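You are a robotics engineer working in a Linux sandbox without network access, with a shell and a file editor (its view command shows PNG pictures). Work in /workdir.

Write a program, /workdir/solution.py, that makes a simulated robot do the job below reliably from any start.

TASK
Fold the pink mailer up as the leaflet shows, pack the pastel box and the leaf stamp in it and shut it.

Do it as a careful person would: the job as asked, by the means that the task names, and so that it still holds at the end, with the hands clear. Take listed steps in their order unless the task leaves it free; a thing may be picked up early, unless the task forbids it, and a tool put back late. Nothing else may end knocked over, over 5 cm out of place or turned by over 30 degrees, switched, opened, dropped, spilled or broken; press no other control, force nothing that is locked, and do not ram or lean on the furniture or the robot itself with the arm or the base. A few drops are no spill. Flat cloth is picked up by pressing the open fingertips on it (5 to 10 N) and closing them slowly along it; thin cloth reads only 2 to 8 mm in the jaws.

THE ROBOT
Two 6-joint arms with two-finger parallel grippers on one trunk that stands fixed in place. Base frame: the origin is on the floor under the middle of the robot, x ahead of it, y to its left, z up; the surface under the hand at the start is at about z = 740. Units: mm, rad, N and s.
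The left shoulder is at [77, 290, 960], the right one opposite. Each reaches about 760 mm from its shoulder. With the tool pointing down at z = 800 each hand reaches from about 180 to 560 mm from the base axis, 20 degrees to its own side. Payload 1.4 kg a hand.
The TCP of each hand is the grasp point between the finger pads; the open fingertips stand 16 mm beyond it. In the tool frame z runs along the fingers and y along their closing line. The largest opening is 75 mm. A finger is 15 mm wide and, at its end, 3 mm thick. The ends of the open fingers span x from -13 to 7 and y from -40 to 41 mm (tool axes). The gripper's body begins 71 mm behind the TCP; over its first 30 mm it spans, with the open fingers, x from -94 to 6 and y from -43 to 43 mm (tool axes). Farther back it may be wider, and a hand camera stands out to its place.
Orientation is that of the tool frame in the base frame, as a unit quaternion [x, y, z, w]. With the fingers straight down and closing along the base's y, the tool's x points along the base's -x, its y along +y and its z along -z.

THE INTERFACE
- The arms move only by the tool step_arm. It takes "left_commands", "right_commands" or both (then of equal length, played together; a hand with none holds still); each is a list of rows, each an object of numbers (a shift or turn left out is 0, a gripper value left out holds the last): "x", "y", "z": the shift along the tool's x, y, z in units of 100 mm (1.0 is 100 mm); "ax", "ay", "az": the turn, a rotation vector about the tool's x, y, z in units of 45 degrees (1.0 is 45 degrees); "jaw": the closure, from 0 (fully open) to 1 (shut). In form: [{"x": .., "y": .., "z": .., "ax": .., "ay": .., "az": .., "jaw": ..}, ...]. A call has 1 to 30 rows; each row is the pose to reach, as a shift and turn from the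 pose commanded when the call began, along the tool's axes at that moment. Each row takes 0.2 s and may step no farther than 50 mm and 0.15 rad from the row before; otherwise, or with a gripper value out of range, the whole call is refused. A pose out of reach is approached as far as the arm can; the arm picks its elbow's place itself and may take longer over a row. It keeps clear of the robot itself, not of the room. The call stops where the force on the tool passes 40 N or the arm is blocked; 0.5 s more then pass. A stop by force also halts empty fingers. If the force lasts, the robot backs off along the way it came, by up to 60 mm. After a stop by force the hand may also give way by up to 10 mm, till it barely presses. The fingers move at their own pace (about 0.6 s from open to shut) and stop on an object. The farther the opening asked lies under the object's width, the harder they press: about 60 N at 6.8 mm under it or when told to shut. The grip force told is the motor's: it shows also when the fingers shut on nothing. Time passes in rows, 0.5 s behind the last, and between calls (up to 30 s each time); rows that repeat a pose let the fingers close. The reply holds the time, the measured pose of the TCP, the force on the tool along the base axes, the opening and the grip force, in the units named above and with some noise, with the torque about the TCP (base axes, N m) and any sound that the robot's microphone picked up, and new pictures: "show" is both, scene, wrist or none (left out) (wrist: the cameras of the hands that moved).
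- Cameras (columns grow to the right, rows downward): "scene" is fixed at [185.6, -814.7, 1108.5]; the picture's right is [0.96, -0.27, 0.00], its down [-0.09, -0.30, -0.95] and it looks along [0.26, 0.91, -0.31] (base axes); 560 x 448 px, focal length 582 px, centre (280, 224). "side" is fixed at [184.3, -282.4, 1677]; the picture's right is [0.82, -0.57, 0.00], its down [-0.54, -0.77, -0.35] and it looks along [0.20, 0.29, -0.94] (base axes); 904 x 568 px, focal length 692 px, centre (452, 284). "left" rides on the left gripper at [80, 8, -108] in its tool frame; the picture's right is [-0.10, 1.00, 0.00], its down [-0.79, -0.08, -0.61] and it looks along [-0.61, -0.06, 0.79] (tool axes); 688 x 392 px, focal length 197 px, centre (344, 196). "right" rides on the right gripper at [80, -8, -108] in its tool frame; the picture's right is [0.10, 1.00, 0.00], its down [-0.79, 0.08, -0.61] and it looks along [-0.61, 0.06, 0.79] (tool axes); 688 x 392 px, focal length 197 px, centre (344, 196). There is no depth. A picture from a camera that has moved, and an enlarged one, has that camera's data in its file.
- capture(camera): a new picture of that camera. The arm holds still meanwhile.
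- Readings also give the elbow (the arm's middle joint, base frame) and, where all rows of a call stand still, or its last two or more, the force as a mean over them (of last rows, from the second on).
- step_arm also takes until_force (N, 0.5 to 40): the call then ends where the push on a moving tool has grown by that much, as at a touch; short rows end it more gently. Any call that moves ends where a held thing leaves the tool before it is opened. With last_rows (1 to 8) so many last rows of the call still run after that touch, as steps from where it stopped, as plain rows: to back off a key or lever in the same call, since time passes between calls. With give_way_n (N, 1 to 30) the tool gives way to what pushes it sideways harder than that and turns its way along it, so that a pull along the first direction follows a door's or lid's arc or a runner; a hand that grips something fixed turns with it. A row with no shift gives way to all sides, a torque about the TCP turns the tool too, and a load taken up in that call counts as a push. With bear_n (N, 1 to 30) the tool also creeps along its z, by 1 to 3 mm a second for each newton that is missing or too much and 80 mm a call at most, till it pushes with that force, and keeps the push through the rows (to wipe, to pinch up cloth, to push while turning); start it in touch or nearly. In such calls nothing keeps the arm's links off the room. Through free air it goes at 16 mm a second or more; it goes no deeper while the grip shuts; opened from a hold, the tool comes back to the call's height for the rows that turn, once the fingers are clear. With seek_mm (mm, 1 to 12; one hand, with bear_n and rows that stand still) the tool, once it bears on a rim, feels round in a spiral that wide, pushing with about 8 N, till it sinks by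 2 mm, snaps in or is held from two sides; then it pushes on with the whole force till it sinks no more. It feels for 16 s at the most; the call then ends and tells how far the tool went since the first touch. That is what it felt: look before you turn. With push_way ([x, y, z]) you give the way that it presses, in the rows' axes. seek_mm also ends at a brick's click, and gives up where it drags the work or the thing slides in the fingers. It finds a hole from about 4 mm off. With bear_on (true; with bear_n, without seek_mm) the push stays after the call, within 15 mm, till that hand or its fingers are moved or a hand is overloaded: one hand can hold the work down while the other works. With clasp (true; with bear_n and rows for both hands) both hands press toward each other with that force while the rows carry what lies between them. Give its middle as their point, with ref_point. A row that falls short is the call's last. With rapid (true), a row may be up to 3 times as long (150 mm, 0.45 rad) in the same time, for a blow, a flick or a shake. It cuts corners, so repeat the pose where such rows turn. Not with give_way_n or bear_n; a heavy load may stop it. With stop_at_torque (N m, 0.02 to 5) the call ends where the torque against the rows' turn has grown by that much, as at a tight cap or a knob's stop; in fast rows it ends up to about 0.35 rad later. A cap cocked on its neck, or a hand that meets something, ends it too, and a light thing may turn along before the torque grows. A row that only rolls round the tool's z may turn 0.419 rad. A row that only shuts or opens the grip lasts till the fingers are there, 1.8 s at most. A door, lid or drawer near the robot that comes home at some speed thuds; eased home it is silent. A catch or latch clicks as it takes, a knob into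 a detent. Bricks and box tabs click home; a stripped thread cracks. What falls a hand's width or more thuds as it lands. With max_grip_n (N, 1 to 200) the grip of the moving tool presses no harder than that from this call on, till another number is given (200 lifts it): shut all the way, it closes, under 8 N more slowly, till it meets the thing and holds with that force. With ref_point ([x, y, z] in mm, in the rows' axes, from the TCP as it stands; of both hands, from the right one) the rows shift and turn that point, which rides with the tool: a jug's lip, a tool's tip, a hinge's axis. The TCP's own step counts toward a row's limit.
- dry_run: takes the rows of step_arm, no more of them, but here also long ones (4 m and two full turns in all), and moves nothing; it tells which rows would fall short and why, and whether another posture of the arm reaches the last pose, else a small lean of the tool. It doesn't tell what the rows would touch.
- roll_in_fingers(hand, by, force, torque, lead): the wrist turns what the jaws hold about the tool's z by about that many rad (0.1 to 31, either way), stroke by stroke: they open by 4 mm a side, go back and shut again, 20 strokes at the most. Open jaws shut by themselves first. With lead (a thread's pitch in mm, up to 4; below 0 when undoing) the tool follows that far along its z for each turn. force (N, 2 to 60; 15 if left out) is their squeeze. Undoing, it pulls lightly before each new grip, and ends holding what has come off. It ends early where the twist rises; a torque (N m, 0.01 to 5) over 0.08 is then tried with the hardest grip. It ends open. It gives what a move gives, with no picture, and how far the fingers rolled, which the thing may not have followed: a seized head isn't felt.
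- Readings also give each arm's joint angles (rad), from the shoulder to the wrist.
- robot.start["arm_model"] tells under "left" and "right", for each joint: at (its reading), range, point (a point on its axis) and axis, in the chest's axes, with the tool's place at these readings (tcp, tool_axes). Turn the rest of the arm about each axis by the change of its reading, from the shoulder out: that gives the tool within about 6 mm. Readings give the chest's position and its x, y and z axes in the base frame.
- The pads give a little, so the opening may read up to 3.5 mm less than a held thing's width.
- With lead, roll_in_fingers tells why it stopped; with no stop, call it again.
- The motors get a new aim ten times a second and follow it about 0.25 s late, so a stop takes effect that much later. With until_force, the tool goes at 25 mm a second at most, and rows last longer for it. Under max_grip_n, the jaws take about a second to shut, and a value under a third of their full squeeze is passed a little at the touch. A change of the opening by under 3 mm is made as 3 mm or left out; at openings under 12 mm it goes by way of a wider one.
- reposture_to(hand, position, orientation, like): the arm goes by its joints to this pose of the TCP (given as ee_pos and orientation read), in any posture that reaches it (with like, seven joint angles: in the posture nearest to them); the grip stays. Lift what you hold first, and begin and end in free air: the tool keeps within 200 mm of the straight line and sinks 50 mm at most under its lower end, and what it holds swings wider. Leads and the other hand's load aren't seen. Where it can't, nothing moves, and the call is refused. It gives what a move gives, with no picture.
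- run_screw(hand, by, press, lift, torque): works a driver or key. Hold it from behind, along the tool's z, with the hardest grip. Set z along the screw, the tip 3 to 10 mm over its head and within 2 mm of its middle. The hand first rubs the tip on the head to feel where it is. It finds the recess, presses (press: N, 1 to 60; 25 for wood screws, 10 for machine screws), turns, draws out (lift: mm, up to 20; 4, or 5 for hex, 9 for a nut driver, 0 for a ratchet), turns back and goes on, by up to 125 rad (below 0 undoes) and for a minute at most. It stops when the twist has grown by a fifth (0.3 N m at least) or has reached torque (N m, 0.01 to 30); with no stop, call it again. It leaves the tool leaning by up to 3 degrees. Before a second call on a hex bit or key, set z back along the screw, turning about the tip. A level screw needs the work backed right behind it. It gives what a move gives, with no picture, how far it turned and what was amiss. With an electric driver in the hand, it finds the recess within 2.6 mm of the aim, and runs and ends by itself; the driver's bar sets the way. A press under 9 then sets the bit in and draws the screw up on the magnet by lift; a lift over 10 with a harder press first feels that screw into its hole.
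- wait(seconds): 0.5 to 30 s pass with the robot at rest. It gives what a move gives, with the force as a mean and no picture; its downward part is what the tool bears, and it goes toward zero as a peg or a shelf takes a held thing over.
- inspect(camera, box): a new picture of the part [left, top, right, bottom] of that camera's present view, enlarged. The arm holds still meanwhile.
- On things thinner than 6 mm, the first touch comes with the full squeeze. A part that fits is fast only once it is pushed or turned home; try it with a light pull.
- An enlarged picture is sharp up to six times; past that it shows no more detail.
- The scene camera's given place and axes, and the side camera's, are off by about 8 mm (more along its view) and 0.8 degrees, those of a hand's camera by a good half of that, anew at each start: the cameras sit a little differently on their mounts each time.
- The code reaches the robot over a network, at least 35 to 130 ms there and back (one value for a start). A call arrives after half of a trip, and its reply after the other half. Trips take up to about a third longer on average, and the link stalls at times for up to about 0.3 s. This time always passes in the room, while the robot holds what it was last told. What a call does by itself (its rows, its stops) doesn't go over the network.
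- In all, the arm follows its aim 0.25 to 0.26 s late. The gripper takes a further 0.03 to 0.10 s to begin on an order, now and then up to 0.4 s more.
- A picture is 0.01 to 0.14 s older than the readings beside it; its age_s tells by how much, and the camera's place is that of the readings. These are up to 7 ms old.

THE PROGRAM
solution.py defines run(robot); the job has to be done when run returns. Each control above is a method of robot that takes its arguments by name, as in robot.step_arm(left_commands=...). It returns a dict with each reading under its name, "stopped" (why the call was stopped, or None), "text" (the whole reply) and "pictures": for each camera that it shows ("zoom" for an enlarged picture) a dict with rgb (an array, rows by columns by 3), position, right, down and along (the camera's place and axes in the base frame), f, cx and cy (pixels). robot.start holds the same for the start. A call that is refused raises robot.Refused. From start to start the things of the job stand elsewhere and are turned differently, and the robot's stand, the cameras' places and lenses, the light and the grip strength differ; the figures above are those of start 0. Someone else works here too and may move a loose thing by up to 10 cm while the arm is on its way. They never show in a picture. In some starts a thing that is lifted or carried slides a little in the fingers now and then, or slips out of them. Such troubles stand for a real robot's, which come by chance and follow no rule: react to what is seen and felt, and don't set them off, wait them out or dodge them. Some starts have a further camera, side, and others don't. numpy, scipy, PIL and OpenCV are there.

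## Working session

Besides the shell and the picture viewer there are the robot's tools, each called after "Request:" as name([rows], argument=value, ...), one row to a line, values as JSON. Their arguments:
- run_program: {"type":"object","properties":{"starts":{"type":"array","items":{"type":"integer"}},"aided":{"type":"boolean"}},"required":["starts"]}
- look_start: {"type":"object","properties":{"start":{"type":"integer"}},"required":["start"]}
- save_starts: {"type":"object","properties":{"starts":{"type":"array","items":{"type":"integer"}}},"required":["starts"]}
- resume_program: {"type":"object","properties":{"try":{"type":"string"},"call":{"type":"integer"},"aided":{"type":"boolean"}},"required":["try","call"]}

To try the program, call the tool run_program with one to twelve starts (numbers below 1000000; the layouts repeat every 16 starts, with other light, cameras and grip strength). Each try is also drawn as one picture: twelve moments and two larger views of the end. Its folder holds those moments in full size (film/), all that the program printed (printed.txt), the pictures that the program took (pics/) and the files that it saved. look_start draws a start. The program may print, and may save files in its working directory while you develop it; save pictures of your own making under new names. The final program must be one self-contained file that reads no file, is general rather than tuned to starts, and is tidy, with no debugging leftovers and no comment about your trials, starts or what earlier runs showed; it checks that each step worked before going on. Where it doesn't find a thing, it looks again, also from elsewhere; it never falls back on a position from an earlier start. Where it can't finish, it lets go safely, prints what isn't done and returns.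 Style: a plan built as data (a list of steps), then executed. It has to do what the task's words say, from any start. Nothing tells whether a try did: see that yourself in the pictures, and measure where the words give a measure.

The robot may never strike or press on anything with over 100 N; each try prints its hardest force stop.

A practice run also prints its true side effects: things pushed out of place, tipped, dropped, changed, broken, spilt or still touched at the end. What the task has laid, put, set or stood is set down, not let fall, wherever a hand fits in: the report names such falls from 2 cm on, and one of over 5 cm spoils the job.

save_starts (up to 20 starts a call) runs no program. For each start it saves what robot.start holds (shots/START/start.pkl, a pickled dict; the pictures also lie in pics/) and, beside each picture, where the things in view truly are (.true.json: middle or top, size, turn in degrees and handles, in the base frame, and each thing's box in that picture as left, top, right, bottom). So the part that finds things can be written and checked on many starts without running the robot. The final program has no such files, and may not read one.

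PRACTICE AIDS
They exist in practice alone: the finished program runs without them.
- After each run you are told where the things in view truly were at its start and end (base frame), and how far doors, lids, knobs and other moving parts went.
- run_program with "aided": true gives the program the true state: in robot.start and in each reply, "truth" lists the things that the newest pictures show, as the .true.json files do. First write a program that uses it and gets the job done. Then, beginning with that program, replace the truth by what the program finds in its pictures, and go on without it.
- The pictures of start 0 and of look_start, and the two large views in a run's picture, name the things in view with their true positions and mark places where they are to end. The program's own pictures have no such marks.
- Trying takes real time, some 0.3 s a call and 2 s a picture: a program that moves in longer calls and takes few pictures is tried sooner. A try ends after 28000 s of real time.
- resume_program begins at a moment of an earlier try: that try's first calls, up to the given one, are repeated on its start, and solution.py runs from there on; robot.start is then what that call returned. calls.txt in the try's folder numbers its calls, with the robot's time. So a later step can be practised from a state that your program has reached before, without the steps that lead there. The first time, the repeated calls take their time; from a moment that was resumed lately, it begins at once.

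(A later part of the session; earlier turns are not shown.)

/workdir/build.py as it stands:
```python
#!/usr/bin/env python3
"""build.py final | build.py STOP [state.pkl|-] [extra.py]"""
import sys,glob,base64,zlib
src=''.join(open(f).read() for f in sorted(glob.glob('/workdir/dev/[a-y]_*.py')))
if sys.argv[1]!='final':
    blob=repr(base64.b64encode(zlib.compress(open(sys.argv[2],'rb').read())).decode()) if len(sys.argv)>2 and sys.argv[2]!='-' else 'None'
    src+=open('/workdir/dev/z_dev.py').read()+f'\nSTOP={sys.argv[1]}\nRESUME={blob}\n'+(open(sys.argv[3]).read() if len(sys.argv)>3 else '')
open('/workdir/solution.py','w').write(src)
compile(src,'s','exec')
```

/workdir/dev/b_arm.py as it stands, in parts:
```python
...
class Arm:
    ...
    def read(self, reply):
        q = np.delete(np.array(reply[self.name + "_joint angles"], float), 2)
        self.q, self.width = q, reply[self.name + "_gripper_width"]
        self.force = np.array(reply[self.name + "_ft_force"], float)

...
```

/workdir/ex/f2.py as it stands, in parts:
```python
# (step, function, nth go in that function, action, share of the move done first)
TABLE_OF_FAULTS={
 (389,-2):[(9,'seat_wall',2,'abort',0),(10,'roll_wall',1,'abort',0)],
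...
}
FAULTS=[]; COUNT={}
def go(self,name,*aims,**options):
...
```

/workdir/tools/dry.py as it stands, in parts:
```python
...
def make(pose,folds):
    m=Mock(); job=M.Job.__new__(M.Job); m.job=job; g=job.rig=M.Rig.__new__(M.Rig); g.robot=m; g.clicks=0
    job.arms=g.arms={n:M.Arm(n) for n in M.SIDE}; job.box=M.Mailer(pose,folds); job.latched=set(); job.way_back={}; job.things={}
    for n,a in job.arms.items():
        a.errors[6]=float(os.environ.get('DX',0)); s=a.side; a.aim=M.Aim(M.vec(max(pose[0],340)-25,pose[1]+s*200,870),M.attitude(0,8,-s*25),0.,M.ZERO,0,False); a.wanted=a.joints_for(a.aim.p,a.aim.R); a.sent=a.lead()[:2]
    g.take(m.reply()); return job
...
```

```bash
cd /workdir; sed -i 's/job.latched=set(); job.way_back={}/job.latched=set(); job.flattened=None; job.way_back={}/' tools/dry.py; python3 - <<'EOF'
s=open('/workdir/ex/f2.py').read()
i=s.index('TABLE_OF_FAULTS={'); j=s.index('FAULTS=[]; COUNT')
open('/workdir/ex/f3.py','w').write(s[:i]+"TABLE_OF_FAULTS={(442,13):[(14,'carry',8,'drop',1)],(375,-65):[(15,'carry',8,'drop',1)]}\n"+s[j:])
EOF
./build.py 16 - ex/f3.py; timeout 550 python3 tools/dry.py 13,16 '[350,358,366]' 2>&1 | tail -8; ./build.py 16 - ex/f3.py
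```

```text
(no output)
```

Request:
run_program(starts=[152,153,154,155,156,157,158,159,160,161,162,163], aided=true)

```text
start 152: the program ran to its end; ended at 1370 s after 540 calls; force stops 0; side effects: none; picture: runs/086_start152/film.png
truly, at the start (base frame, mm): pink mailer middle [404.0, -44.0, 741.0], turned -95.0 degrees; pastel box middle [470.0, 231.0, 749.0], turned 173.0 degrees; pink mailer inside top [408.0, -45.0, 743.0], turned -95.0 degrees; leaf stamp middle [451.0, -342.0, 749.0], turned 173.0 degrees; yellow t-shirt middle [472.0, -623.0, 762.0], its own corners (two of the hem, then the upper outer ends) [[421.0, -630.0, 745.0], [440.0, -621.0, 742.0], [510.0, -680.0, 741.0], [388.0, -545.0, 741.0]], the middle of its top edge [520.0, -579.0, 742.0], 22% lying open; pink mailer right inner wall middle [389.0, -229.0, 741.0], turned to -0.0 degrees (shut 90.0, open 0.0); pink mailer left inner wall middle [419.0, 141.0, 741.0], turned to -0.0 degrees (shut 90.0, open 0.0); pink mailer right wall top middle [392.0, -197.0, 741.0], turned to -0.0 degrees (shut 90.0, open 0.0); pink mailer left wall top middle [417.0, 108.0, 741.0], turned to -0.0 degrees (shut 90.0, open 0.0)
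truly, at the end (base frame, mm): pink mailer middle [361.0, 0.0, 741.0], turned -91.0 degrees; pastel box middle [360.0, 6.0, 752.0], turned 89.0 degrees; pink mailer inside top [365.0, 0.0, 743.0], turned -91.0 degrees; leaf stamp middle [357.0, -11.0, 770.0], turned -91.0 degrees; pink mailer right wall top middle [360.0, -85.0, 802.0], turned to 93.3 degrees (shut 90.0, open 0.0); pink mailer left wall top middle [362.0, 85.0, 802.0], turned to 94.0 degrees (shut 90.0, open 0.0); pink mailer right outer wall middle [360.0, -89.0, 772.0], turned to 89.6 degrees (shut 90.0, open 0.0); pink mailer left outer wall middle [362.0, 88.0, 772.0], turned to 89.6 degrees (shut 90.0, open 0.0); pink mailer left front ear middle [333.0, 85.0, 771.0], turned to 89.4 degrees (shut 90.0, open 0.0); pink mailer right front ear middle [331.0, -85.0, 771.0], turned to 89.4 degrees (shut 90.0, open 0.0); pink mailer right inner wall middle [360.0, -82.0, 772.0], turned to 86.0 degrees (shut 90.0, open 0.0); pink mailer left inner wall middle [362.0, 81.0, 772.0], turned to 85.3 degrees (shut 90.0, open 0.0); pink mailer right lid wing middle [362.0, -76.0, 778.0], turned to 94.1 degrees (shut 90.0, open 0.0); pink mailer left lid wing middle [364.0, 75.0, 778.0], turned to 95.9 degrees (shut 90.0, open 0.0); pink mailer right back ear middle [389.0, -86.0, 770.0], turned to 89.5 degrees (shut 90.0, open 0.0); pink mailer left back ear middle [391.0, 85.0, 770.0], turned to 89.5 degrees (shut 90.0, open 0.0)
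truly, parts that move: pink mailer right inner wall turns from 90 (shut) to 0 (open) degrees: -0 at the start, -0 to 110.3 on the way, 86 at the end; pink mailer left inner wall turns from 90 (shut) to 0 (open) degrees: -0 at the start, -0 to 109.3 on the way, 85.3 at the end; pink mailer right wall top turns from 90 (shut) to 0 (open) degrees: -0 at the start, -0 to 99.4 on the way, 93.3 at the end; pink mailer left wall top turns from 90 (shut) to 0 (open) degrees: -0 at the start, -0 to 99.3 on the way, 94 at the end; pink mailer right front ear turns from 90 (shut) to 0 (open) degrees: -0 at the start, -27.9 to 156.6 on the way, 89.4 at the end; pink mailer right outer wall turns from 90 (shut) to 0 (open) degrees: -0 at the start, -0.2 to 90.4 on the way, 89.6 at the end; pink mailer right back ear turns from 90 (shut) to 0 (open) degrees: 0 at the start, -29.1 to 154 on the way, 89.5 at the end; pink mailer left front ear turns from 90 (shut) to 0 (open) degrees: -0 at the start, -27.9 to 157.6 on the way, 89.4 at the end

start 153: the program ran to its end; ended at 1402 s after 557 calls; force stops 0; side effects: none; picture: runs/086_start153/film.png
truly, at the start (base frame, mm): pink mailer middle [373.0, 29.0, 741.0], turned -110.0 degrees; pastel box middle [479.0, 321.0, 749.0], turned -139.0 degrees; pink mailer inside top [377.0, 28.0, 743.0], turned -110.0 degrees; leaf stamp middle [497.0, -303.0, 749.0], turned 50.0 degrees; pink mailer right inner wall middle [308.0, -145.0, 741.0], turned to -0.0 degrees (shut 90.0, open 0.0); pink mailer right wall top middle [320.0, -114.0, 741.0], turned to -0.0 degrees (shut 90.0, open 0.0); pink mailer left front ear middle [335.0, 158.0, 741.0], turned to -0.0 degrees (shut 90.0, open 0.0); pink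 mailer right outer wall middle [332.0, -83.0, 741.0], turned to -0.0 degrees (shut 90.0, open 0.0); pink mailer front wall middle [297.0, 58.0, 741.0], turned to 0.0 degrees (shut 90.0, open 0.0); pink mailer right front ear middle [260.0, -44.0, 741.0], turned to -0.0 degrees (shut 90.0, open 0.0); pink mailer right back ear middle [411.0, -100.0, 741.0], turned to 0.0 degrees (shut 90.0, open 0.0); pink mailer left outer wall middle [415.0, 141.0, 741.0], turned to -0.0 degrees (shut 90.0, open 0.0); pink mailer left wall top middle [426.0, 172.0, 741.0], turned to -0.0 degrees (shut 90.0, open 0.0); pink mailer left inner wall middle [438.0, 203.0, 741.0], turned to -0.0 degrees (shut 90.0, open 0.0); pink mailer right lid wing middle [491.0, -121.0, 741.0], turned to 0.0 degrees (shut 90.0, open 0.0); pink mailer left back ear middle [486.0, 102.0, 741.0], turned to 0.0 degrees (shut 90.0, open 0.0)
truly, at the end (base frame, mm): pink mailer middle [357.0, 10.0, 741.0], turned -88.0 degrees; pastel box middle [353.0, 16.0, 752.0], turned 92.0 degrees; pink mailer inside top [361.0, 10.0, 743.0], turned -88.0 degrees; leaf stamp middle [353.0, -1.0, 770.0], turned 92.0 degrees; pink mailer left wall top middle [354.0, 95.0, 802.0], turned to 94.2 degrees (shut 90.0, open 0.0); pink mailer right wall top middle [360.0, -75.0, 802.0], turned to 93.8 degrees (shut 90.0, open 0.0); pink mailer left outer wall middle [354.0, 99.0, 772.0], turned to 89.6 degrees (shut 90.0, open 0.0); pink mailer left front ear middle [325.0, 94.0, 771.0], turned to 89.4 degrees (shut 90.0, open 0.0); pink mailer right outer wall middle [360.0, -78.0, 772.0], turned to 89.6 degrees (shut 90.0, open 0.0); pink mailer right front ear middle [330.0, -76.0, 771.0], turned to 89.4 degrees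 (shut 90.0, open 0.0); pink mailer left inner wall middle [354.0, 92.0, 772.0], turned to 85.1 degrees (shut 90.0, open 0.0); pink mailer left lid wing middle [355.0, 85.0, 778.0], turned to 95.8 degrees (shut 90.0, open 0.0); pink mailer right inner wall middle [359.0, -71.0, 772.0], turned to 85.5 degrees (shut 90.0, open 0.0); pink mailer right lid wing middle [361.0, -66.0, 778.0], turned to 92.8 degrees (shut 90.0, open 0.0); pink mailer left back ear middle [382.0, 96.0, 770.0], turned to 89.5 degrees (shut 90.0, open 0.0); pink mailer right back ear middle [388.0, -74.0, 770.0], turned to 89.5 degrees (shut 90.0, open 0.0)
truly, parts that move: pink mailer right inner wall turns from 90 (shut) to 0 (open) degrees: -0 at the start, -0.1 to 109.8 on the way, 85.5 at the end; pink mailer right wall top turns from 90 (shut) to 0 (open) degrees: -0 at the start, -0 to 99.4 on the way, 93.8 at the end; pink mailer left front ear turns from 90 (shut) to 0 (open) degrees: -0 at the start, -26.2 to 158.7 on the way, 89.4 at the end; pink mailer right outer wall turns from 90 (shut) to 0 (open) degrees: -0 at the start, -0.2 to 90.4 on the way, 89.6 at the end; pink mailer front wall turns from 90 (shut) to 0 (open) degrees: 0 at the start, 0 to 147.7 on the way, 89.3 at the end; pink mailer right front ear turns from 90 (shut) to 0 (open) degrees: -0 at the start, -26.2 to 157.3 on the way, 89.4 at the end; pink mailer right back ear turns from 90 (shut) to 0 (open) degrees: 0 at the start, -29.7 to 153.3 on the way, 89.5 at the end; pink mailer left outer wall turns from 90 (shut) to 0 (open) degrees: -0 at the start, -0.2 to 90.4 on the way, 89.6 at the end

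start 154: the program ran to its end; ended at 1435 s after 581 calls; force stops 0; side effects: none; picture: runs/086_start154/film.png
truly, at the start (base frame, mm): pink mailer middle [381.0, -99.0, 741.0], turned -71.0 degrees; pastel box middle [464.0, 224.0, 749.0], turned 102.0 degrees; pink mailer inside top [385.0, -97.0, 743.0], turned -71.0 degrees; leaf stamp middle [415.0, -385.0, 749.0], turned 61.0 degrees; yellow t-shirt middle [472.0, -623.0, 762.0], its own corners (two of the hem, then the upper outer ends) [[421.0, -630.0, 745.0], [440.0, -621.0, 742.0], [510.0, -680.0, 741.0], [388.0, -545.0, 741.0]], the middle of its top edge [520.0, -579.0, 742.0], 22% lying open; pink mailer left inner wall middle [321.0, 77.0, 741.0], turned to -0.0 degrees (shut 90.0, open 0.0); pink mailer right inner wall middle [441.0, -275.0, 741.0], turned to -0.0 degrees (shut 90.0, open 0.0); pink mailer right front ear middle [339.0, -227.0, 741.0], turned to -0.0 degrees (shut 90.0, open 0.0); pink mailer right wall top middle [430.0, -243.0, 741.0], turned to -0.0 degrees (shut 90.0, open 0.0); pink mailer left wall top middle [331.0, 46.0, 741.0], turned to -0.0 degrees (shut 90.0, open 0.0); pink mailer right outer wall middle [419.0, -211.0, 741.0], turned to -0.0 degrees (shut 90.0, open 0.0)
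truly, at the end (base frame, mm): pink mailer middle [364.0, 3.0, 741.0], turned -89.0 degrees; pastel box middle [360.0, 10.0, 752.0], turned 91.0 degrees; pink mailer inside top [368.0, 3.0, 743.0], turned -89.0 degrees; leaf stamp middle [359.0, -9.0, 770.0], turned 91.0 degrees; pink mailer left wall top middle [362.0, 88.0, 802.0], turned to 94.0 degrees (shut 90.0, open 0.0); pink mailer right wall top middle [366.0, -82.0, 802.0], turned to 93.7 degrees (shut 90.0, open 0.0); pink mailer left outer wall middle [362.0, 92.0, 772.0], turned to 89.6 degrees (shut 90.0, open 0.0); pink mailer left front ear middle [333.0, 88.0, 771.0], turned to 89.4 degrees (shut 90.0, open 0.0); pink mailer right outer wall middle [366.0, -85.0, 772.0], turned to 89.6 degrees (shut 90.0, open 0.0); pink mailer right front ear middle [336.0, -82.0, 771.0], turned to 89.4 degrees (shut 90.0, open 0.0); pink mailer left inner wall middle [362.0, 85.0, 772.0], turned to 85.3 degrees (shut 90.0, open 0.0); pink mailer left lid wing middle [364.0, 78.0, 778.0], turned to 95.6 degrees (shut 90.0, open 0.0); pink mailer right inner wall middle [366.0, -78.0, 772.0], turned to 85.6 degrees (shut 90.0, open 0.0); pink mailer right lid wing middle [367.0, -72.0, 778.0], turned to 93.8 degrees (shut 90.0, open 0.0); pink mailer left back ear middle [390.0, 89.0, 770.0], turned to 89.5 degrees (shut 90.0, open 0.0); pink mailer right back ear middle [394.0, -81.0, 770.0], turned to 89.5 degrees (shut 90.0, open 0.0)
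truly, parts that move: pink mailer left inner wall turns from 90 (shut) to 0 (open) degrees: -0 at the start, -0.1 to 110.8 on the way, 85.3 at the end; pink mailer right inner wall turns from 90 (shut) to 0 (open) degrees: -0 at the start, -0.1 to 106.3 on the way, 85.6 at the end; pink mailer right front ear turns from 90 (shut) to 0 (open) degrees: -0 at the start, -27.8 to 156.5 on the way, 89.4 at the end; pink mailer right wall top turns from 90 (shut) to 0 (open) degrees: -0 at the start, -0 to 99.1 on the way, 93.7 at the end; pink mailer left wall top turns from 90 (shut) to 0 (open) degrees: -0 at the start, -0 to 99.2 on the way, 94 at the end; pink mailer right outer wall turns from 90 (shut) to 0 (open) degrees: -0 at the start, -0.2 to 90.4 on the way, 89.6 at the end; pink mailer front wall turns from 90 (shut) to 0 (open) degrees: 0 at the start, 0 to 148.6 on the way, 89.3 at the end; pink mailer right back ear turns from 90 (shut) to 0 (open) degrees: 0 at the start, -29.9 to 155.1 on the way, 89.5 at the end
pack the pastel box: the pastel box is not in the fingers
pack the pastel box: the pastel box has to be moved to a better place first

start 155: the program ran to its end; ended at 1376 s after 551 calls; force stops 0; side effects: none; picture: runs/086_start155/film.png
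truly, at the start (base frame, mm): pink mailer middle [477.0, -16.0, 741.0], turned -58.0 degrees; pastel box middle [500.0, 221.0, 749.0], turned 154.0 degrees; pink mailer inside top [480.0, -14.0, 743.0], turned -58.0 degrees; leaf stamp middle [511.0, -395.0, 749.0], turned -20.0 degrees; pink mailer front wall middle [407.0, -60.0, 741.0], turned to 0.0 degrees (shut 90.0, open 0.0); pink mailer right front ear middle [465.0, -150.0, 741.0], turned to -0.0 degrees (shut 90.0, open 0.0); pink mailer left front ear middle [351.0, 32.0, 741.0], turned to -0.0 degrees (shut 90.0, open 0.0); pink mailer right outer wall middle [540.0, -117.0, 741.0], turned to -0.0 degrees (shut 90.0, open 0.0); pink mailer right wall top middle [558.0, -146.0, 741.0], turned to -0.0 degrees (shut 90.0, open 0.0); pink mailer left outer wall middle [413.0, 85.0, 741.0], turned to -0.0 degrees (shut 90.0, open 0.0); pink mailer left inner wall middle [378.0, 141.0, 741.0], turned to -0.0 degrees (shut 90.0, open 0.0); pink mailer right inner wall middle [575.0, -174.0, 741.0], turned to -0.0 degrees (shut 90.0, open 0.0); pink mailer left wall top middle [395.0, 113.0, 741.0], turned to -0.0 degrees (shut 90.0, open 0.0); pink mailer back wall middle [546.0, 27.0, 741.0], turned to -0.0 degrees (shut 90.0, open 0.0); pink mailer right back ear middle [602.0, -65.0, 741.0], turned to 0.0 degrees (shut 90.0, open 0.0); pink mailer left back ear middle [488.0, 118.0, 741.0], turned to 0.0 degrees (shut 90.0, open 0.0)
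truly, at the end (base frame, mm): pink mailer middle [370.0, 5.0, 741.0], turned -88.0 degrees; pastel box middle [366.0, 12.0, 752.0], turned 92.0 degrees; pink mailer inside top [374.0, 5.0, 743.0], turned -88.0 degrees; leaf stamp middle [365.0, -5.0, 770.0], turned 92.0 degrees; pink mailer left wall top middle [366.0, 90.0, 802.0], turned to 94.1 degrees (shut 90.0, open 0.0); pink mailer right wall top middle [373.0, -80.0, 802.0], turned to 93.8 degrees (shut 90.0, open 0.0); pink mailer left outer wall middle [366.0, 94.0, 772.0], turned to 89.6 degrees (shut 90.0, open 0.0); pink mailer right outer wall middle [373.0, -83.0, 772.0], turned to 89.6 degrees (shut 90.0, open 0.0); pink mailer left front ear middle [337.0, 89.0, 771.0], turned to 89.4 degrees (shut 90.0, open 0.0); pink mailer right front ear middle [344.0, -81.0, 771.0], turned to 89.4 degrees (shut 90.0, open 0.0); pink mailer left inner wall middle [367.0, 87.0, 772.0], turned to 85.2 degrees (shut 90.0, open 0.0); pink mailer left lid wing middle [368.0, 81.0, 778.0], turned to 94.2 degrees (shut 90.0, open 0.0); pink mailer right inner wall middle [373.0, -76.0, 772.0], turned to 85.5 degrees (shut 90.0, open 0.0); pink mailer right lid wing middle [374.0, -70.0, 778.0], turned to 93.0 degrees (shut 90.0, open 0.0); pink mailer left back ear middle [395.0, 91.0, 770.0], turned to 89.5 degrees (shut 90.0, open 0.0); pink mailer right back ear middle [401.0, -79.0, 770.0], turned to 89.5 degrees (shut 90.0, open 0.0)
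truly, parts that move: pink mailer front wall turns from 90 (shut) to 0 (open) degrees: 0 at the start, 0 to 148.6 on the way, 89.3 at the end; pink mailer right front ear turns from 90 (shut) to 0 (open) degrees: -0 at the start, -27.8 to 156.8 on the way, 89.4 at the end; pink mailer left front ear turns from 90 (shut) to 0 (open) degrees: -0 at the start, -27.8 to 157.6 on the way, 89.4 at the end; pink mailer right outer wall turns from 90 (shut) to 0 (open) degrees: -0 at the start, -0.2 to 90.4 on the way, 89.6 at the end; pink mailer right wall top turns from 90 (shut) to 0 (open) degrees: -0 at the start, -0 to 99.4 on the way, 93.8 at the end; pink mailer left outer wall turns from 90 (shut) to 0 (open) degrees: -0 at the start, -0.2 to 90.4 on the way, 89.6 at the end; pink mailer left inner wall turns from 90 (shut) to 0 (open) degrees: -0 at the start, -0.1 to 108.7 on the way, 85.2 at the end; pink mailer right inner wall turns from 90 (shut) to 0 (open) degrees: -0 at the start, -0.1 to 110.2 on the way, 85.5 at the end

start 156: the program ran to its end; ended at 1330 s after 526 calls; force stops 0; side effects: swap pastels was dropped, not set down; pastel box was let fall 7 cm into its place; picture: runs/086_start156/film.png
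truly, at the start (base frame, mm): pink mailer middle [442.0, 13.0, 741.0], turned -60.0 degrees; pastel box middle [514.0, 311.0, 749.0], turned -84.0 degrees; pink mailer inside top [445.0, 15.0, 743.0], turned -60.0 degrees; leaf stamp middle [540.0, -353.0, 749.0], turned 123.0 degrees; pink mailer left front ear middle [318.0, 65.0, 741.0], turned to -0.0 degrees (shut 90.0, open 0.0); pink mailer left outer wall middle [382.0, 116.0, 741.0], turned to -0.0 degrees (shut 90.0, open 0.0); pink mailer left wall top middle [365.0, 145.0, 741.0], turned to -0.0 degrees (shut 90.0, open 0.0); pink mailer left inner wall middle [348.0, 173.0, 741.0], turned to -0.0 degrees (shut 90.0, open 0.0); pink mailer front wall middle [371.0, -28.0, 741.0], turned to 0.0 degrees (shut 90.0, open 0.0); pink mailer left back ear middle [457.0, 146.0, 741.0], turned to 0.0 degrees (shut 90.0, open 0.0); pink mailer right front ear middle [426.0, -121.0, 741.0], turned to -0.0 degrees (shut 90.0, open 0.0); pink mailer back wall middle [513.0, 54.0, 741.0], turned to -0.0 degrees (shut 90.0, open 0.0); pink mailer right outer wall middle [502.0, -90.0, 741.0], turned to -0.0 degrees (shut 90.0, open 0.0); pink mailer left lid wing middle [532.0, 181.0, 741.0], turned to 0.0 degrees (shut 90.0, open 0.0); pink mailer right wall top middle [519.0, -119.0, 741.0], turned to -0.0 degrees (shut 90.0, open 0.0); pink mailer right inner wall middle [535.0, -148.0, 741.0], turned to -0.0 degrees (shut 90.0, open 0.0)
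truly, at the end (base frame, mm): pink mailer middle [359.0, -6.0, 741.0], turned -89.0 degrees; pastel box middle [356.0, 2.0, 752.0], turned -89.0 degrees; pink mailer inside top [363.0, -6.0, 743.0], turned -89.0 degrees; leaf stamp middle [358.0, -18.0, 770.0], turned -88.0 degrees; pink mailer right wall top middle [361.0, -91.0, 802.0], turned to 93.1 degrees (shut 90.0, open 0.0); pink mailer left wall top middle [357.0, 79.0, 802.0], turned to 94.2 degrees (shut 90.0, open 0.0); pink mailer right outer wall middle [361.0, -94.0, 772.0], turned to 89.6 degrees (shut 90.0, open 0.0); pink mailer right front ear middle [332.0, -91.0, 771.0], turned to 89.4 degrees (shut 90.0, open 0.0); pink mailer left outer wall middle [357.0, 83.0, 772.0], turned to 89.6 degrees (shut 90.0, open 0.0); pink mailer left front ear middle [328.0, 79.0, 771.0], turned to 89.4 degrees (shut 90.0, open 0.0); pink mailer right inner wall middle [361.0, -87.0, 772.0], turned to 86.2 degrees (shut 90.0, open 0.0); pink mailer left inner wall middle [357.0, 76.0, 772.0], turned to 85.1 degrees (shut 90.0, open 0.0); pink mailer left lid wing middle [359.0, 71.0, 778.0], turned to 91.7 degrees (shut 90.0, open 0.0); pink mailer right lid wing middle [362.0, -81.0, 778.0], turned to 94.7 degrees (shut 90.0, open 0.0); pink mailer left back ear middle [385.0, 80.0, 770.0], turned to 89.5 degrees (shut 90.0, open 0.0); pink mailer right back ear middle [389.0, -90.0, 770.0], turned to 89.5 degrees (shut 90.0, open 0.0)
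truly, parts that move: pink mailer left front ear turns from 90 (shut) to 0 (open) degrees: -0 at the start, -27.4 to 157.8 on the way, 89.4 at the end; pink mailer left outer wall turns from 90 (shut) to 0 (open) degrees: -0 at the start, -0.2 to 90.4 on the way, 89.6 at the end; pink mailer left wall top turns from 90 (shut) to 0 (open) degrees: -0 at the start, -0 to 98 on the way, 94.2 at the end; pink mailer left inner wall turns from 90 (shut) to 0 (open) degrees: -0 at the start, -0 to 110 on the way, 85.1 at the end; pink mailer front wall turns from 90 (shut) to 0 (open) degrees: 0 at the start, 0 to 148.1 on the way, 89.2 at the end; pink mailer left back ear turns from 90 (shut) to 0 (open) degrees: 0 at the start, -25.5 to 154.8 on the way, 89.5 at the end; pink mailer right front ear turns from 90 (shut) to 0 (open) degrees: -0 at the start, -27.4 to 157.3 on the way, 89.4 at the end; pink mailer back wall turns from 90 (shut) to 0 (open) degrees: -0 at the start, -0.2 to 147.1 on the way, 91.1 at the end
pack the pastel box: injected

start 157: the program ran to its end; ended at 1397 s after 575 calls; force stops 0; side effects: none; picture: runs/086_start157/film.png
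truly, at the start (base frame, mm): pink mailer middle [480.0, 21.0, 741.0], turned -127.0 degrees; pastel box middle [537.0, 380.0, 749.0], turned -165.0 degrees; pink mailer inside top [483.0, 18.0, 743.0], turned -127.0 degrees; leaf stamp middle [479.0, -209.0, 749.0], turned -104.0 degrees; pink mailer front wall middle [415.0, 70.0, 741.0], turned to 0.0 degrees (shut 90.0, open 0.0); pink mailer left front ear middle [481.0, 155.0, 741.0], turned to -0.0 degrees (shut 90.0, open 0.0); pink mailer right front ear middle [351.0, -16.0, 741.0], turned to -0.0 degrees (shut 90.0, open 0.0); pink mailer left outer wall middle [552.0, 115.0, 741.0], turned to -0.0 degrees (shut 90.0, open 0.0); pink mailer left wall top middle [573.0, 142.0, 741.0], turned to -0.0 degrees (shut 90.0, open 0.0); pink mailer left inner wall middle [593.0, 168.0, 741.0], turned to -0.0 degrees (shut 90.0, open 0.0); pink mailer right outer wall middle [408.0, -74.0, 741.0], turned to -0.0 degrees (shut 90.0, open 0.0); pink mailer right wall top middle [387.0, -101.0, 741.0], turned to -0.0 degrees (shut 90.0, open 0.0); pink mailer back wall middle [545.0, -29.0, 741.0], turned to -0.0 degrees (shut 90.0, open 0.0); yellow t-shirt middle [522.0, -473.0, 762.0], its own corners (two of the hem, then the upper outer ends) [[471.0, -480.0, 745.0], [490.0, -471.0, 742.0], [560.0, -530.0, 741.0], [438.0, -395.0, 741.0]], the middle of its top edge [570.0, -429.0, 742.0], 22% lying open; pink mailer left back ear middle [609.0, 57.0, 741.0], turned to 0.0 degrees (shut 90.0, open 0.0); pink mailer right inner wall middle [367.0, -127.0, 741.0], turned to -0.0 degrees (shut 90.0, open 0.0)
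truly, at the end (base frame, mm): pink mailer middle [365.0, 2.0, 741.0], turned -88.0 degrees; pastel box middle [362.0, 8.0, 752.0], turned 92.0 degrees; pink mailer inside top [369.0, 2.0, 743.0], turned -88.0 degrees; leaf stamp middle [362.0, -8.0, 770.0], turned -89.0 degrees; pink mailer left wall top middle [362.0, 87.0, 802.0], turned to 92.5 degrees (shut 90.0, open 0.0); pink mailer right wall top middle [368.0, -83.0, 802.0], turned to 93.4 degrees (shut 90.0, open 0.0); pink mailer left outer wall middle [362.0, 91.0, 772.0], turned to 89.6 degrees (shut 90.0, open 0.0); pink mailer right outer wall middle [368.0, -86.0, 772.0], turned to 89.6 degrees (shut 90.0, open 0.0); pink mailer right front ear middle [339.0, -84.0, 771.0], turned to 89.4 degrees (shut 90.0, open 0.0); pink mailer left front ear middle [333.0, 86.0, 771.0], turned to 89.4 degrees (shut 90.0, open 0.0); pink mailer left inner wall middle [362.0, 84.0, 773.0], turned to 86.8 degrees (shut 90.0, open 0.0); pink mailer left lid wing middle [364.0, 78.0, 778.0], turned to 91.7 degrees (shut 90.0, open 0.0); pink mailer right inner wall middle [368.0, -79.0, 772.0], turned to 85.9 degrees (shut 90.0, open 0.0); pink mailer right lid wing middle [369.0, -73.0, 778.0], turned to 95.6 degrees (shut 90.0, open 0.0); pink mailer left back ear middle [391.0, 88.0, 770.0], turned to 89.5 degrees (shut 90.0, open 0.0); pink mailer right back ear middle [396.0, -82.0, 770.0], turned to 89.5 degrees (shut 90.0, open 0.0)
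truly, parts that move: pink mailer front wall turns from 90 (shut) to 0 (open) degrees: 0 at the start, 0 to 148.6 on the way, 89.2 at the end; pink mailer left front ear turns from 90 (shut) to 0 (open) degrees: -0 at the start, -27.8 to 158.8 on the way, 89.4 at the end; pink mailer right front ear turns from 90 (shut) to 0 (open) degrees: -0 at the start, -27.8 to 157.5 on the way, 89.4 at the end; pink mailer left outer wall turns from 90 (shut) to 0 (open) degrees: -0 at the start, -0.2 to 90.4 on the way, 89.6 at the end; pink mailer left wall top turns from 90 (shut) to 0 (open) degrees: -0 at the start, -0 to 98.1 on the way, 92.5 at the end; pink mailer left inner wall turns from 90 (shut) to 0 (open) degrees: -0 at the start, -0.1 to 110.5 on the way, 86.8 at the end; pink mailer right outer wall turns from 90 (shut) to 0 (open) degrees: -0 at the start, -0.2 to 90.4 on the way, 89.6 at the end; pink mailer right wall top turns from 90 (shut) to 0 (open) degrees: -0 at the start, -0 to 99.4 on the way, 93.4 at the end
pack the pastel box: stopped in row 12 (left hand): the held thing left the tool; the commanded pose is now the measured one
pack the pastel box: stopped in row 1 (left hand): the held thing left the tool; the commanded pose is now the measured one

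start 158: the program ran to its end; ended at 1264 s after 508 calls; force stops 0; side effects: none; picture: runs/086_start158/film.png
truly, at the start (base frame, mm): pink mailer middle [316.0, 75.0, 741.0], turned -101.0 degrees; pastel box middle [353.0, 379.0, 749.0], turned 86.0 degrees; pink mailer inside top [320.0, 74.0, 743.0], turned -101.0 degrees; leaf stamp middle [362.0, -282.0, 749.0], turned -84.0 degrees; pink mailer right outer wall middle [293.0, -42.0, 741.0], turned to -0.0 degrees (shut 90.0, open 0.0); pink mailer left wall top middle [346.0, 225.0, 741.0], turned to -0.0 degrees (shut 90.0, open 0.0); pink mailer right wall top middle [286.0, -75.0, 741.0], turned to -0.0 degrees (shut 90.0, open 0.0); pink mailer left inner wall middle [353.0, 257.0, 741.0], turned to -0.0 degrees (shut 90.0, open 0.0); pink mailer left outer wall middle [340.0, 192.0, 741.0], turned to -0.0 degrees (shut 90.0, open 0.0); pink mailer right front ear middle [216.0, -14.0, 741.0], turned to -0.0 degrees (shut 90.0, open 0.0); pink mailer right inner wall middle [279.0, -107.0, 741.0], turned to -0.0 degrees (shut 90.0, open 0.0); pink mailer left front ear middle [258.0, 196.0, 741.0], turned to -0.0 degrees (shut 90.0, open 0.0); pink mailer right back ear middle [374.0, -46.0, 741.0], turned to 0.0 degrees (shut 90.0, open 0.0); pink mailer left back ear middle [416.0, 164.0, 741.0], turned to 0.0 degrees (shut 90.0, open 0.0); pink mailer front wall middle [236.0, 91.0, 741.0], turned to 0.0 degrees (shut 90.0, open 0.0); pink mailer back wall middle [397.0, 59.0, 741.0], turned to -0.0 degrees (shut 90.0, open 0.0)
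truly, at the end (base frame, mm): pink mailer middle [367.0, 1.0, 741.0], turned -89.0 degrees; pastel box middle [364.0, 10.0, 752.0], turned 91.0 degrees; leaf stamp middle [365.0, -11.0, 770.0], turned -90.0 degrees; pink mailer left wall top middle [365.0, 86.0, 802.0], turned to 94.0 degrees (shut 90.0, open 0.0); pink mailer right wall top middle [369.0, -84.0, 802.0], turned to 93.5 degrees (shut 90.0, open 0.0); pink mailer left outer wall middle [365.0, 89.0, 772.0], turned to 89.6 degrees (shut 90.0, open 0.0); pink mailer right outer wall middle [369.0, -88.0, 772.0], turned to 89.6 degrees (shut 90.0, open 0.0); pink mailer right front ear middle [340.0, -85.0, 771.0], turned to 89.4 degrees (shut 90.0, open 0.0); pink mailer left front ear middle [336.0, 85.0, 771.0], turned to 89.4 degrees (shut 90.0, open 0.0); pink mailer left inner wall middle [365.0, 82.0, 772.0], turned to 85.3 degrees (shut 90.0, open 0.0); pink mailer right inner wall middle [369.0, -81.0, 772.0], turned to 85.8 degrees (shut 90.0, open 0.0); pink mailer left lid wing middle [367.0, 76.0, 778.0], turned to 94.3 degrees (shut 90.0, open 0.0); pink mailer right lid wing middle [370.0, -74.0, 778.0], turned to 94.9 degrees (shut 90.0, open 0.0); pink mailer left back ear middle [394.0, 86.0, 770.0], turned to 89.5 degrees (shut 90.0, open 0.0); pink mailer lid middle [368.0, 1.0, 800.0], turned to 91.3 degrees (shut 90.0, open 0.0); pink mailer front wall middle [315.0, 0.0, 772.0], turned to 89.2 degrees (shut 90.0, open 0.0)
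truly, parts that move: pink mailer right outer wall turns from 90 (shut) to 0 (open) degrees: -0 at the start, -0.2 to 90.4 on the way, 89.6 at the end; pink mailer left wall top turns from 90 (shut) to 0 (open) degrees: -0 at the start, -0 to 99.3 on the way, 94 at the end; pink mailer right wall top turns from 90 (shut) to 0 (open) degrees: -0 at the start, -0 to 99.2 on the way, 93.5 at the end; pink mailer left inner wall turns from 90 (shut) to 0 (open) degrees: -0 at the start, -0 to 109.5 on the way, 85.3 at the end; pink mailer left outer wall turns from 90 (shut) to 0 (open) degrees: -0 at the start, -0.2 to 90.4 on the way, 89.6 at the end; pink mailer right front ear turns from 90 (shut) to 0 (open) degrees: -0 at the start, -27.8 to 155 on the way, 89.4 at the end; pink mailer right inner wall turns from 90 (shut) to 0 (open) degrees: -0 at the start, -0.1 to 111.3 on the way, 85.8 at the end; pink mailer left front ear turns from 90 (shut) to 0 (open) degrees: -0 at the start, -27.8 to 158.1 on the way, 89.4 at the end

start 159: the program ran to its end; ended at 1488 s after 600 calls; force stops 0; side effects: none; picture: runs/086_start159/film.png
truly, at the start (base frame, mm): pink mailer middle [387.0, -31.0, 741.0], turned -69.0 degrees; pastel box middle [442.0, 305.0, 749.0], turned -114.0 degrees; pink mailer inside top [391.0, -30.0, 743.0], turned -69.0 degrees; leaf stamp middle [400.0, -322.0, 749.0], turned -44.0 degrees; pink mailer left inner wall middle [320.0, 142.0, 741.0], turned to -0.0 degrees (shut 90.0, open 0.0); pink mailer left wall top middle [332.0, 111.0, 741.0], turned to -0.0 degrees (shut 90.0, open 0.0); pink mailer left outer wall middle [344.0, 80.0, 741.0], turned to -0.0 degrees (shut 90.0, open 0.0); pink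 mailer left front ear middle [273.0, 40.0, 741.0], turned to -0.0 degrees (shut 90.0, open 0.0); pink mailer left back ear middle [424.0, 98.0, 741.0], turned to 0.0 degrees (shut 90.0, open 0.0); pink mailer right front ear middle [351.0, -161.0, 741.0], turned to -0.0 degrees (shut 90.0, open 0.0); pink mailer front wall middle [311.0, -61.0, 741.0], turned to 0.0 degrees (shut 90.0, open 0.0); pink mailer right outer wall middle [430.0, -142.0, 741.0], turned to -0.0 degrees (shut 90.0, open 0.0); pink mailer right wall top middle [442.0, -174.0, 741.0], turned to -0.0 degrees (shut 90.0, open 0.0); pink mailer left lid wing middle [503.0, 120.0, 741.0], turned to 0.0 degrees (shut 90.0, open 0.0); pink mailer back wall middle [464.0, -2.0, 741.0], turned to -0.0 degrees (shut 90.0, open 0.0); pink mailer right inner wall middle [454.0, -205.0, 741.0], turned to -0.0 degrees (shut 90.0, open 0.0)
truly, at the end (base frame, mm): pink mailer middle [355.0, 7.0, 741.0], turned -87.0 degrees; pink mailer inside top [359.0, 8.0, 743.0], turned -87.0 degrees; leaf stamp middle [352.0, -3.0, 770.0], turned 92.0 degrees; pink mailer left wall top middle [352.0, 93.0, 802.0], turned to 94.2 degrees (shut 90.0, open 0.0); pink mailer right wall top middle [359.0, -78.0, 802.0], turned to 93.9 degrees (shut 90.0, open 0.0); pink mailer left outer wall middle [351.0, 96.0, 772.0], turned to 89.6 degrees (shut 90.0, open 0.0); pink mailer right outer wall middle [359.0, -81.0, 772.0], turned to 89.6 degrees (shut 90.0, open 0.0); pink mailer left front ear middle [322.0, 91.0, 771.0], turned to 89.4 degrees (shut 90.0, open 0.0); pink mailer left inner wall middle [352.0, 89.0, 772.0], turned to 85.2 degrees (shut 90.0, open 0.0); pink mailer left lid wing middle [353.0, 84.0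, 778.0], turned to 92.2 degrees (shut 90.0, open 0.0); pink mailer right inner wall middle [359.0, -74.0, 772.0], turned to 85.4 degrees (shut 90.0, open 0.0); pink mailer right lid wing middle [360.0, -67.0, 778.0], turned to 95.1 degrees (shut 90.0, open 0.0); pink mailer left back ear middle [380.0, 94.0, 770.0], turned to 89.5 degrees (shut 90.0, open 0.0); pink mailer lid middle [356.0, 8.0, 800.0], turned to 91.3 degrees (shut 90.0, open 0.0); pink mailer front wall middle [304.0, 5.0, 772.0], turned to 89.3 degrees (shut 90.0, open 0.0); pink mailer tuck flap middle [307.0, 5.0, 771.0], turned to 88.2 degrees (shut 90.0, open 0.0)
truly, parts that move: pink mailer left inner wall turns from 90 (shut) to 0 (open) degrees: -0 at the start, -0.1 to 110.7 on the way, 85.2 at the end; pink mailer left wall top turns from 90 (shut) to 0 (open) degrees: -0 at the start, -0 to 98.7 on the way, 94.2 at the end; pink mailer left outer wall turns from 90 (shut) to 0 (open) degrees: -0 at the start, -0.2 to 90.4 on the way, 89.6 at the end; pink mailer left front ear turns from 90 (shut) to 0 (open) degrees: -0 at the start, -26.2 to 159.1 on the way, 89.4 at the end; pink mailer left back ear turns from 90 (shut) to 0 (open) degrees: 0 at the start, -30.4 to 152.4 on the way, 89.5 at the end; pink mailer right front ear turns from 90 (shut) to 0 (open) degrees: -0 at the start, -26.2 to 156.9 on the way, 89.4 at the end; pink mailer front wall turns from 90 (shut) to 0 (open) degrees: 0 at the start, 0 to 147.7 on the way, 89.3 at the end; pink mailer right outer wall turns from 90 (shut) to 0 (open) degrees: -0 at the start, -0.2 to 90.4 on the way, 89.6 at the end
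make room: a finger came down on the pastel box
make room: stopped in row 6 (left hand): the held thing left the tool; the commanded pose is now the measured one
make room: stopped in row 5 (left hand): the held thing left the tool; the commanded pose is now the measured one

start 160: the program ran to its end; ended at 1352 s after 574 calls; force stops 1, the hardest at 40 N; side effects: none; picture: runs/086_start160/film.png
truly, at the start (base frame, mm): pink mailer middle [389.0, -2.0, 741.0], turned -70.0 degrees; pastel box middle [403.0, 214.0, 749.0], turned 124.0 degrees; pink mailer inside top [392.0, 0.0, 743.0], turned -70.0 degrees; leaf stamp middle [378.0, -318.0, 749.0], turned -18.0 degrees; pink mailer left outer wall middle [348.0, 110.0, 741.0], turned to -0.0 degrees (shut 90.0, open 0.0); pink mailer left front ear middle [276.0, 72.0, 741.0], turned to -0.0 degrees (shut 90.0, open 0.0); pink mailer left wall top middle [336.0, 142.0, 741.0], turned to 0.0 degrees (shut 90.0, open 0.0); pink mailer right front ear middle [350.0, -130.0, 741.0], turned to -0.0 degrees (shut 90.0, open 0.0); pink mailer left inner wall middle [325.0, 173.0, 741.0], turned to 0.0 degrees (shut 90.0, open 0.0); pink mailer right wall top middle [441.0, -145.0, 741.0], turned to -0.0 degrees (shut 90.0, open 0.0); pink mailer right inner wall middle [453.0, -176.0, 741.0], turned to -0.0 degrees (shut 90.0, open 0.0); pink mailer left back ear middle [427.0, 127.0, 741.0], turned to 0.0 degrees (shut 90.0, open 0.0); pink mailer front wall middle [312.0, -30.0, 741.0], turned to 0.0 degrees (shut 90.0, open 0.0); pink mailer right outer wall middle [430.0, -113.0, 741.0], turned to -0.0 degrees (shut 90.0, open 0.0); pink mailer back wall middle [466.0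, 27.0, 741.0], turned to -0.0 degrees (shut 90.0, open 0.0); pink mailer left lid wing middle [507.0, 147.0, 741.0], turned to 0.0 degrees (shut 90.0, open 0.0)
truly, at the end (base frame, mm): pink mailer middle [358.0, 6.0, 741.0], turned -88.0 degrees; pastel box middle [355.0, 18.0, 752.0], turned 92.0 degrees; pink mailer inside top [362.0, 6.0, 743.0], turned -88.0 degrees; leaf stamp middle [356.0, -3.0, 770.0], turned 92.0 degrees; pink mailer left wall top middle [356.0, 91.0, 802.0], turned to 94.1 degrees (shut 90.0, open 0.0); pink mailer right wall top middle [361.0, -79.0, 802.0], turned to 93.4 degrees (shut 90.0, open 0.0); pink mailer left outer wall middle [356.0, 94.0, 772.0], turned to 89.6 degrees (shut 90.0, open 0.0); pink mailer right outer wall middle [361.0, -83.0, 772.0], turned to 89.6 degrees (shut 90.0, open 0.0); pink mailer right front ear middle [332.0, -80.0, 771.0], turned to 89.4 degrees (shut 90.0, open 0.0); pink mailer left front ear middle [327.0, 90.0, 771.0], turned to 89.4 degrees (shut 90.0, open 0.0); pink mailer left inner wall middle [356.0, 87.0, 772.0], turned to 85.2 degrees (shut 90.0, open 0.0); pink mailer left lid wing middle [357.0, 82.0, 778.0], turned to 92.2 degrees (shut 90.0, open 0.0); pink mailer right inner wall middle [361.0, -75.0, 772.0], turned to 85.9 degrees (shut 90.0, open 0.0); pink mailer right lid wing middle [362.0, -69.0, 778.0], turned to 95.0 degrees (shut 90.0, open 0.0); pink mailer left back ear middle [384.0, 92.0, 770.0], turned to 89.5 degrees (shut 90.0, open 0.0); pink mailer right back ear middle [389.0, -78.0, 770.0], turned to 89.5 degrees (shut 90.0, open 0.0)
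truly, parts that move: pink mailer left outer wall turns from 90 (shut) to 0 (open) degrees: -0 at the start, -0.2 to 90.4 on the way, 89.6 at the end; pink mailer left front ear turns from 90 (shut) to 0 (open) degrees: -0 at the start, -28.4 to 158.6 on the way, 89.4 at the end; pink mailer left wall top turns from 90 (shut) to 0 (open) degrees: 0 at the start, 0 to 98.6 on the way, 94.1 at the end; pink mailer right front ear turns from 90 (shut) to 0 (open) degrees: -0 at the start, -28.4 to 158 on the way, 89.4 at the end; pink mailer left inner wall turns from 90 (shut) to 0 (open) degrees: 0 at the start, -0.1 to 109.5 on the way, 85.2 at the end; pink mailer right wall top turns from 90 (shut) to 0 (open) degrees: -0 at the start, -0 to 99.4 on the way, 93.4 at the end; pink mailer right inner wall turns from 90 (shut) to 0 (open) degrees: -0 at the start, -0.1 to 110.4 on the way, 85.9 at the end; pink mailer left back ear turns from 90 (shut) to 0 (open) degrees: 0 at the start, -27 to 150.5 on the way, 89.5 at the end
make room: a finger came down on the pastel box

start 161: the program ran to its end; ended at 1348 s after 540 calls; force stops 0; side effects: none; picture: runs/086_start161/film.png
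truly, at the start (base frame, mm): pink mailer middle [324.0, -104.0, 741.0], turned -112.0 degrees; pastel box middle [292.0, 233.0, 749.0], turned -56.0 degrees; pink mailer inside top [327.0, -105.0, 743.0], turned -112.0 degrees; leaf stamp middle [366.0, -348.0, 749.0], turned -19.0 degrees; pink mailer left front ear middle [290.0, 27.0, 741.0], turned to -0.0 degrees (shut 90.0, open 0.0); pink mailer right back ear middle [357.0, -234.0, 741.0], turned to 0.0 degrees (shut 90.0, open 0.0); pink mailer right lid wing middle [436.0, -257.0, 741.0], turned to 0.0 degrees (shut 90.0, open 0.0); pink mailer left outer wall middle [369.0, 6.0, 741.0], turned to -0.0 degrees (shut 90.0, open 0.0); pink mailer front wall middle [248.0, -72.0, 741.0], turned to 0.0 degrees (shut 90.0, open 0.0); pink mailer right wall top middle [265.0, -245.0, 741.0], turned to -0.0 degrees (shut 90.0, open 0.0); pink mailer right outer wall middle [278.0, -214.0, 741.0], turned to -0.0 degrees (shut 90.0, open 0.0); pink mailer left wall top middle [382.0, 38.0, 741.0], turned to -0.0 degrees (shut 90.0, open 0.0); pink mailer right inner wall middle [253.0, -275.0, 741.0], turned to -0.0 degrees (shut 90.0, open 0.0); pink mailer left inner wall middle [395.0, 68.0, 741.0], turned to -0.0 degrees (shut 90.0, open 0.0); pink mailer back wall middle [400.0, -135.0, 741.0], turned to -0.0 degrees (shut 90.0, open 0.0); pink mailer lid middle [474.0, -166.0, 741.0], turned to -0.0 degrees (shut 90.0, open 0.0)
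truly, at the end (base frame, mm): pink mailer middle [368.0, -1.0, 741.0], turned -91.0 degrees; pastel box middle [364.0, 7.0, 752.0], turned -90.0 degrees; leaf stamp middle [362.0, -11.0, 770.0], turned 89.0 degrees; pink mailer left wall top middle [369.0, 84.0, 802.0], turned to 94.2 degrees (shut 90.0, open 0.0); pink mailer right wall top middle [367.0, -86.0, 802.0], turned to 93.6 degrees (shut 90.0, open 0.0); pink mailer right outer wall middle [367.0, -90.0, 772.0], turned to 89.6 degrees (shut 90.0, open 0.0); pink mailer left outer wall middle [369.0, 88.0, 772.0], turned to 89.6 degrees (shut 90.0, open 0.0); pink mailer left front ear middle [340.0, 84.0, 771.0], turned to 89.4 degrees (shut 90.0, open 0.0); pink mailer right front ear middle [338.0, -86.0, 771.0], turned to 89.4 degrees (shut 90.0, open 0.0); pink mailer left inner wall middle [369.0, 80.0, 772.0], turned to 85.1 degrees (shut 90.0, open 0.0); pink mailer right inner wall middle [367.0, -82.0, 772.0], turned to 85.7 degrees (shut 90.0, open 0.0); pink mailer right lid wing middle [368.0, -76.0, 778.0], turned to 94.8 degrees (shut 90.0, open 0.0); pink mailer left lid wing middle [370.0, 74.0, 778.0], turned to 95.5 degrees (shut 90.0, open 0.0); pink mailer right back ear middle [395.0, -86.0, 770.0], turned to 89.5 degrees (shut 90.0, open 0.0); pink mailer left back ear middle [397.0, 84.0, 770.0], turned to 89.5 degrees (shut 90.0, open 0.0); pink mailer lid middle [368.0, -1.0, 800.0], turned to 91.3 degrees (shut 90.0, open 0.0)
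truly, parts that move: pink mailer left front ear turns from 90 (shut) to 0 (open) degrees: -0 at the start, -27.8 to 158.6 on the way, 89.4 at the end; pink mailer right back ear turns from 90 (shut) to 0 (open) degrees: 0 at the start, -28.4 to 153.8 on the way, 89.5 at the end; pink mailer right lid wing turns from 90 (shut) to 0 (open) degrees: 0 at the start, -1 to 168.4 on the way, 94.8 at the end; pink mailer left outer wall turns from 90 (shut) to 0 (open) degrees: -0 at the start, -0.2 to 90.4 on the way, 89.6 at the end; pink mailer front wall turns from 90 (shut) to 0 (open) degrees: 0 at the start, 0 to 148.6 on the way, 89.3 at the end; pink mailer right wall top turns from 90 (shut) to 0 (open) degrees: -0 at the start, -0 to 99 on the way, 93.6 at the end; pink mailer right outer wall turns from 90 (shut) to 0 (open) degrees: -0 at the start, -0.2 to 90.4 on the way, 89.6 at the end; pink mailer left wall top turns from 90 (shut) to 0 (open) degrees: -0 at the start, -0 to 98.6 on the way, 94.2 at the end

start 162: the program ran to its end; ended at 1244 s after 502 calls; force stops 0; side effects: none; picture: runs/086_start162/film.png
truly, at the start (base frame, mm): pink mailer middle [435.0, -46.0, 741.0], turned -65.0 degrees; pastel box middle [500.0, 301.0, 749.0], turned -116.0 degrees; pink mailer inside top [439.0, -45.0, 743.0], turned -65.0 degrees; leaf stamp middle [542.0, -297.0, 749.0], turned -4.0 degrees; pink mailer left inner wall middle [358.0, 123.0, 741.0], turned to -0.0 degrees (shut 90.0, open 0.0); pink mailer left wall top middle [371.0, 93.0, 741.0], turned to -0.0 degrees (shut 90.0, open 0.0); pink mailer left outer wall middle [385.0, 62.0, 741.0], turned to -0.0 degrees (shut 90.0, open 0.0); pink mailer left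 front ear middle [317.0, 18.0, 741.0], turned to -0.0 degrees (shut 90.0, open 0.0); pink mailer left back ear middle [463.0, 85.0, 741.0], turned to 0.0 degrees (shut 90.0, open 0.0); pink mailer front wall middle [361.0, -80.0, 741.0], turned to 0.0 degrees (shut 90.0, open 0.0); pink mailer left lid wing middle [541.0, 111.0, 741.0], turned to 0.0 degrees (shut 90.0, open 0.0); pink mailer back wall middle [510.0, -12.0, 741.0], turned to -0.0 degrees (shut 90.0, open 0.0); pink mailer lid middle [583.0, 21.0, 741.0], turned to -0.0 degrees (shut 90.0, open 0.0); pink mailer right front ear middle [406.0, -178.0, 741.0], turned to -0.0 degrees (shut 90.0, open 0.0); yellow t-shirt middle [522.0, -573.0, 762.0], its own corners (two of the hem, then the upper outer ends) [[471.0, -580.0, 745.0], [490.0, -571.0, 742.0], [560.0, -630.0, 741.0], [438.0, -495.0, 741.0]], the middle of its top edge [570.0, -529.0, 742.0], 22% lying open; pink mailer right outer wall middle [485.0, -155.0, 741.0], turned to -0.0 degrees (shut 90.0, open 0.0)
truly, at the end (base frame, mm): pink mailer middle [360.0, -5.0, 741.0], turned -91.0 degrees; pastel box middle [357.0, 2.0, 752.0], turned -91.0 degrees; pink mailer inside top [364.0, -5.0, 743.0], turned -91.0 degrees; leaf stamp middle [355.0, -15.0, 770.0], turned 89.0 degrees; pink mailer right wall top middle [358.0, -91.0, 802.0], turned to 93.7 degrees (shut 90.0, open 0.0); pink mailer left wall top middle [361.0, 80.0, 802.0], turned to 93.2 degrees (shut 90.0, open 0.0); pink mailer right outer wall middle [358.0, -94.0, 772.0], turned to 89.6 degrees (shut 90.0, open 0.0); pink mailer left outer wall middle [361.0, 83.0, 772.0], turned to 89.6 degrees (shut 90.0, open 0.0); pink mailer right front ear middle [329.0, -90.0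, 771.0], turned to 89.4 degrees (shut 90.0, open 0.0); pink mailer left front ear middle [332.0, 80.0, 771.0], turned to 89.4 degrees (shut 90.0, open 0.0); pink mailer right inner wall middle [358.0, -87.0, 772.0], turned to 85.6 degrees (shut 90.0, open 0.0); pink mailer right lid wing middle [360.0, -81.0, 778.0], turned to 93.5 degrees (shut 90.0, open 0.0); pink mailer left inner wall middle [361.0, 76.0, 772.0], turned to 86.1 degrees (shut 90.0, open 0.0); pink mailer left lid wing middle [362.0, 70.0, 778.0], turned to 93.7 degrees (shut 90.0, open 0.0); pink mailer right back ear middle [387.0, -91.0, 770.0], turned to 89.5 degrees (shut 90.0, open 0.0); pink mailer left back ear middle [389.0, 79.0, 770.0], turned to 89.5 degrees (shut 90.0, open 0.0)
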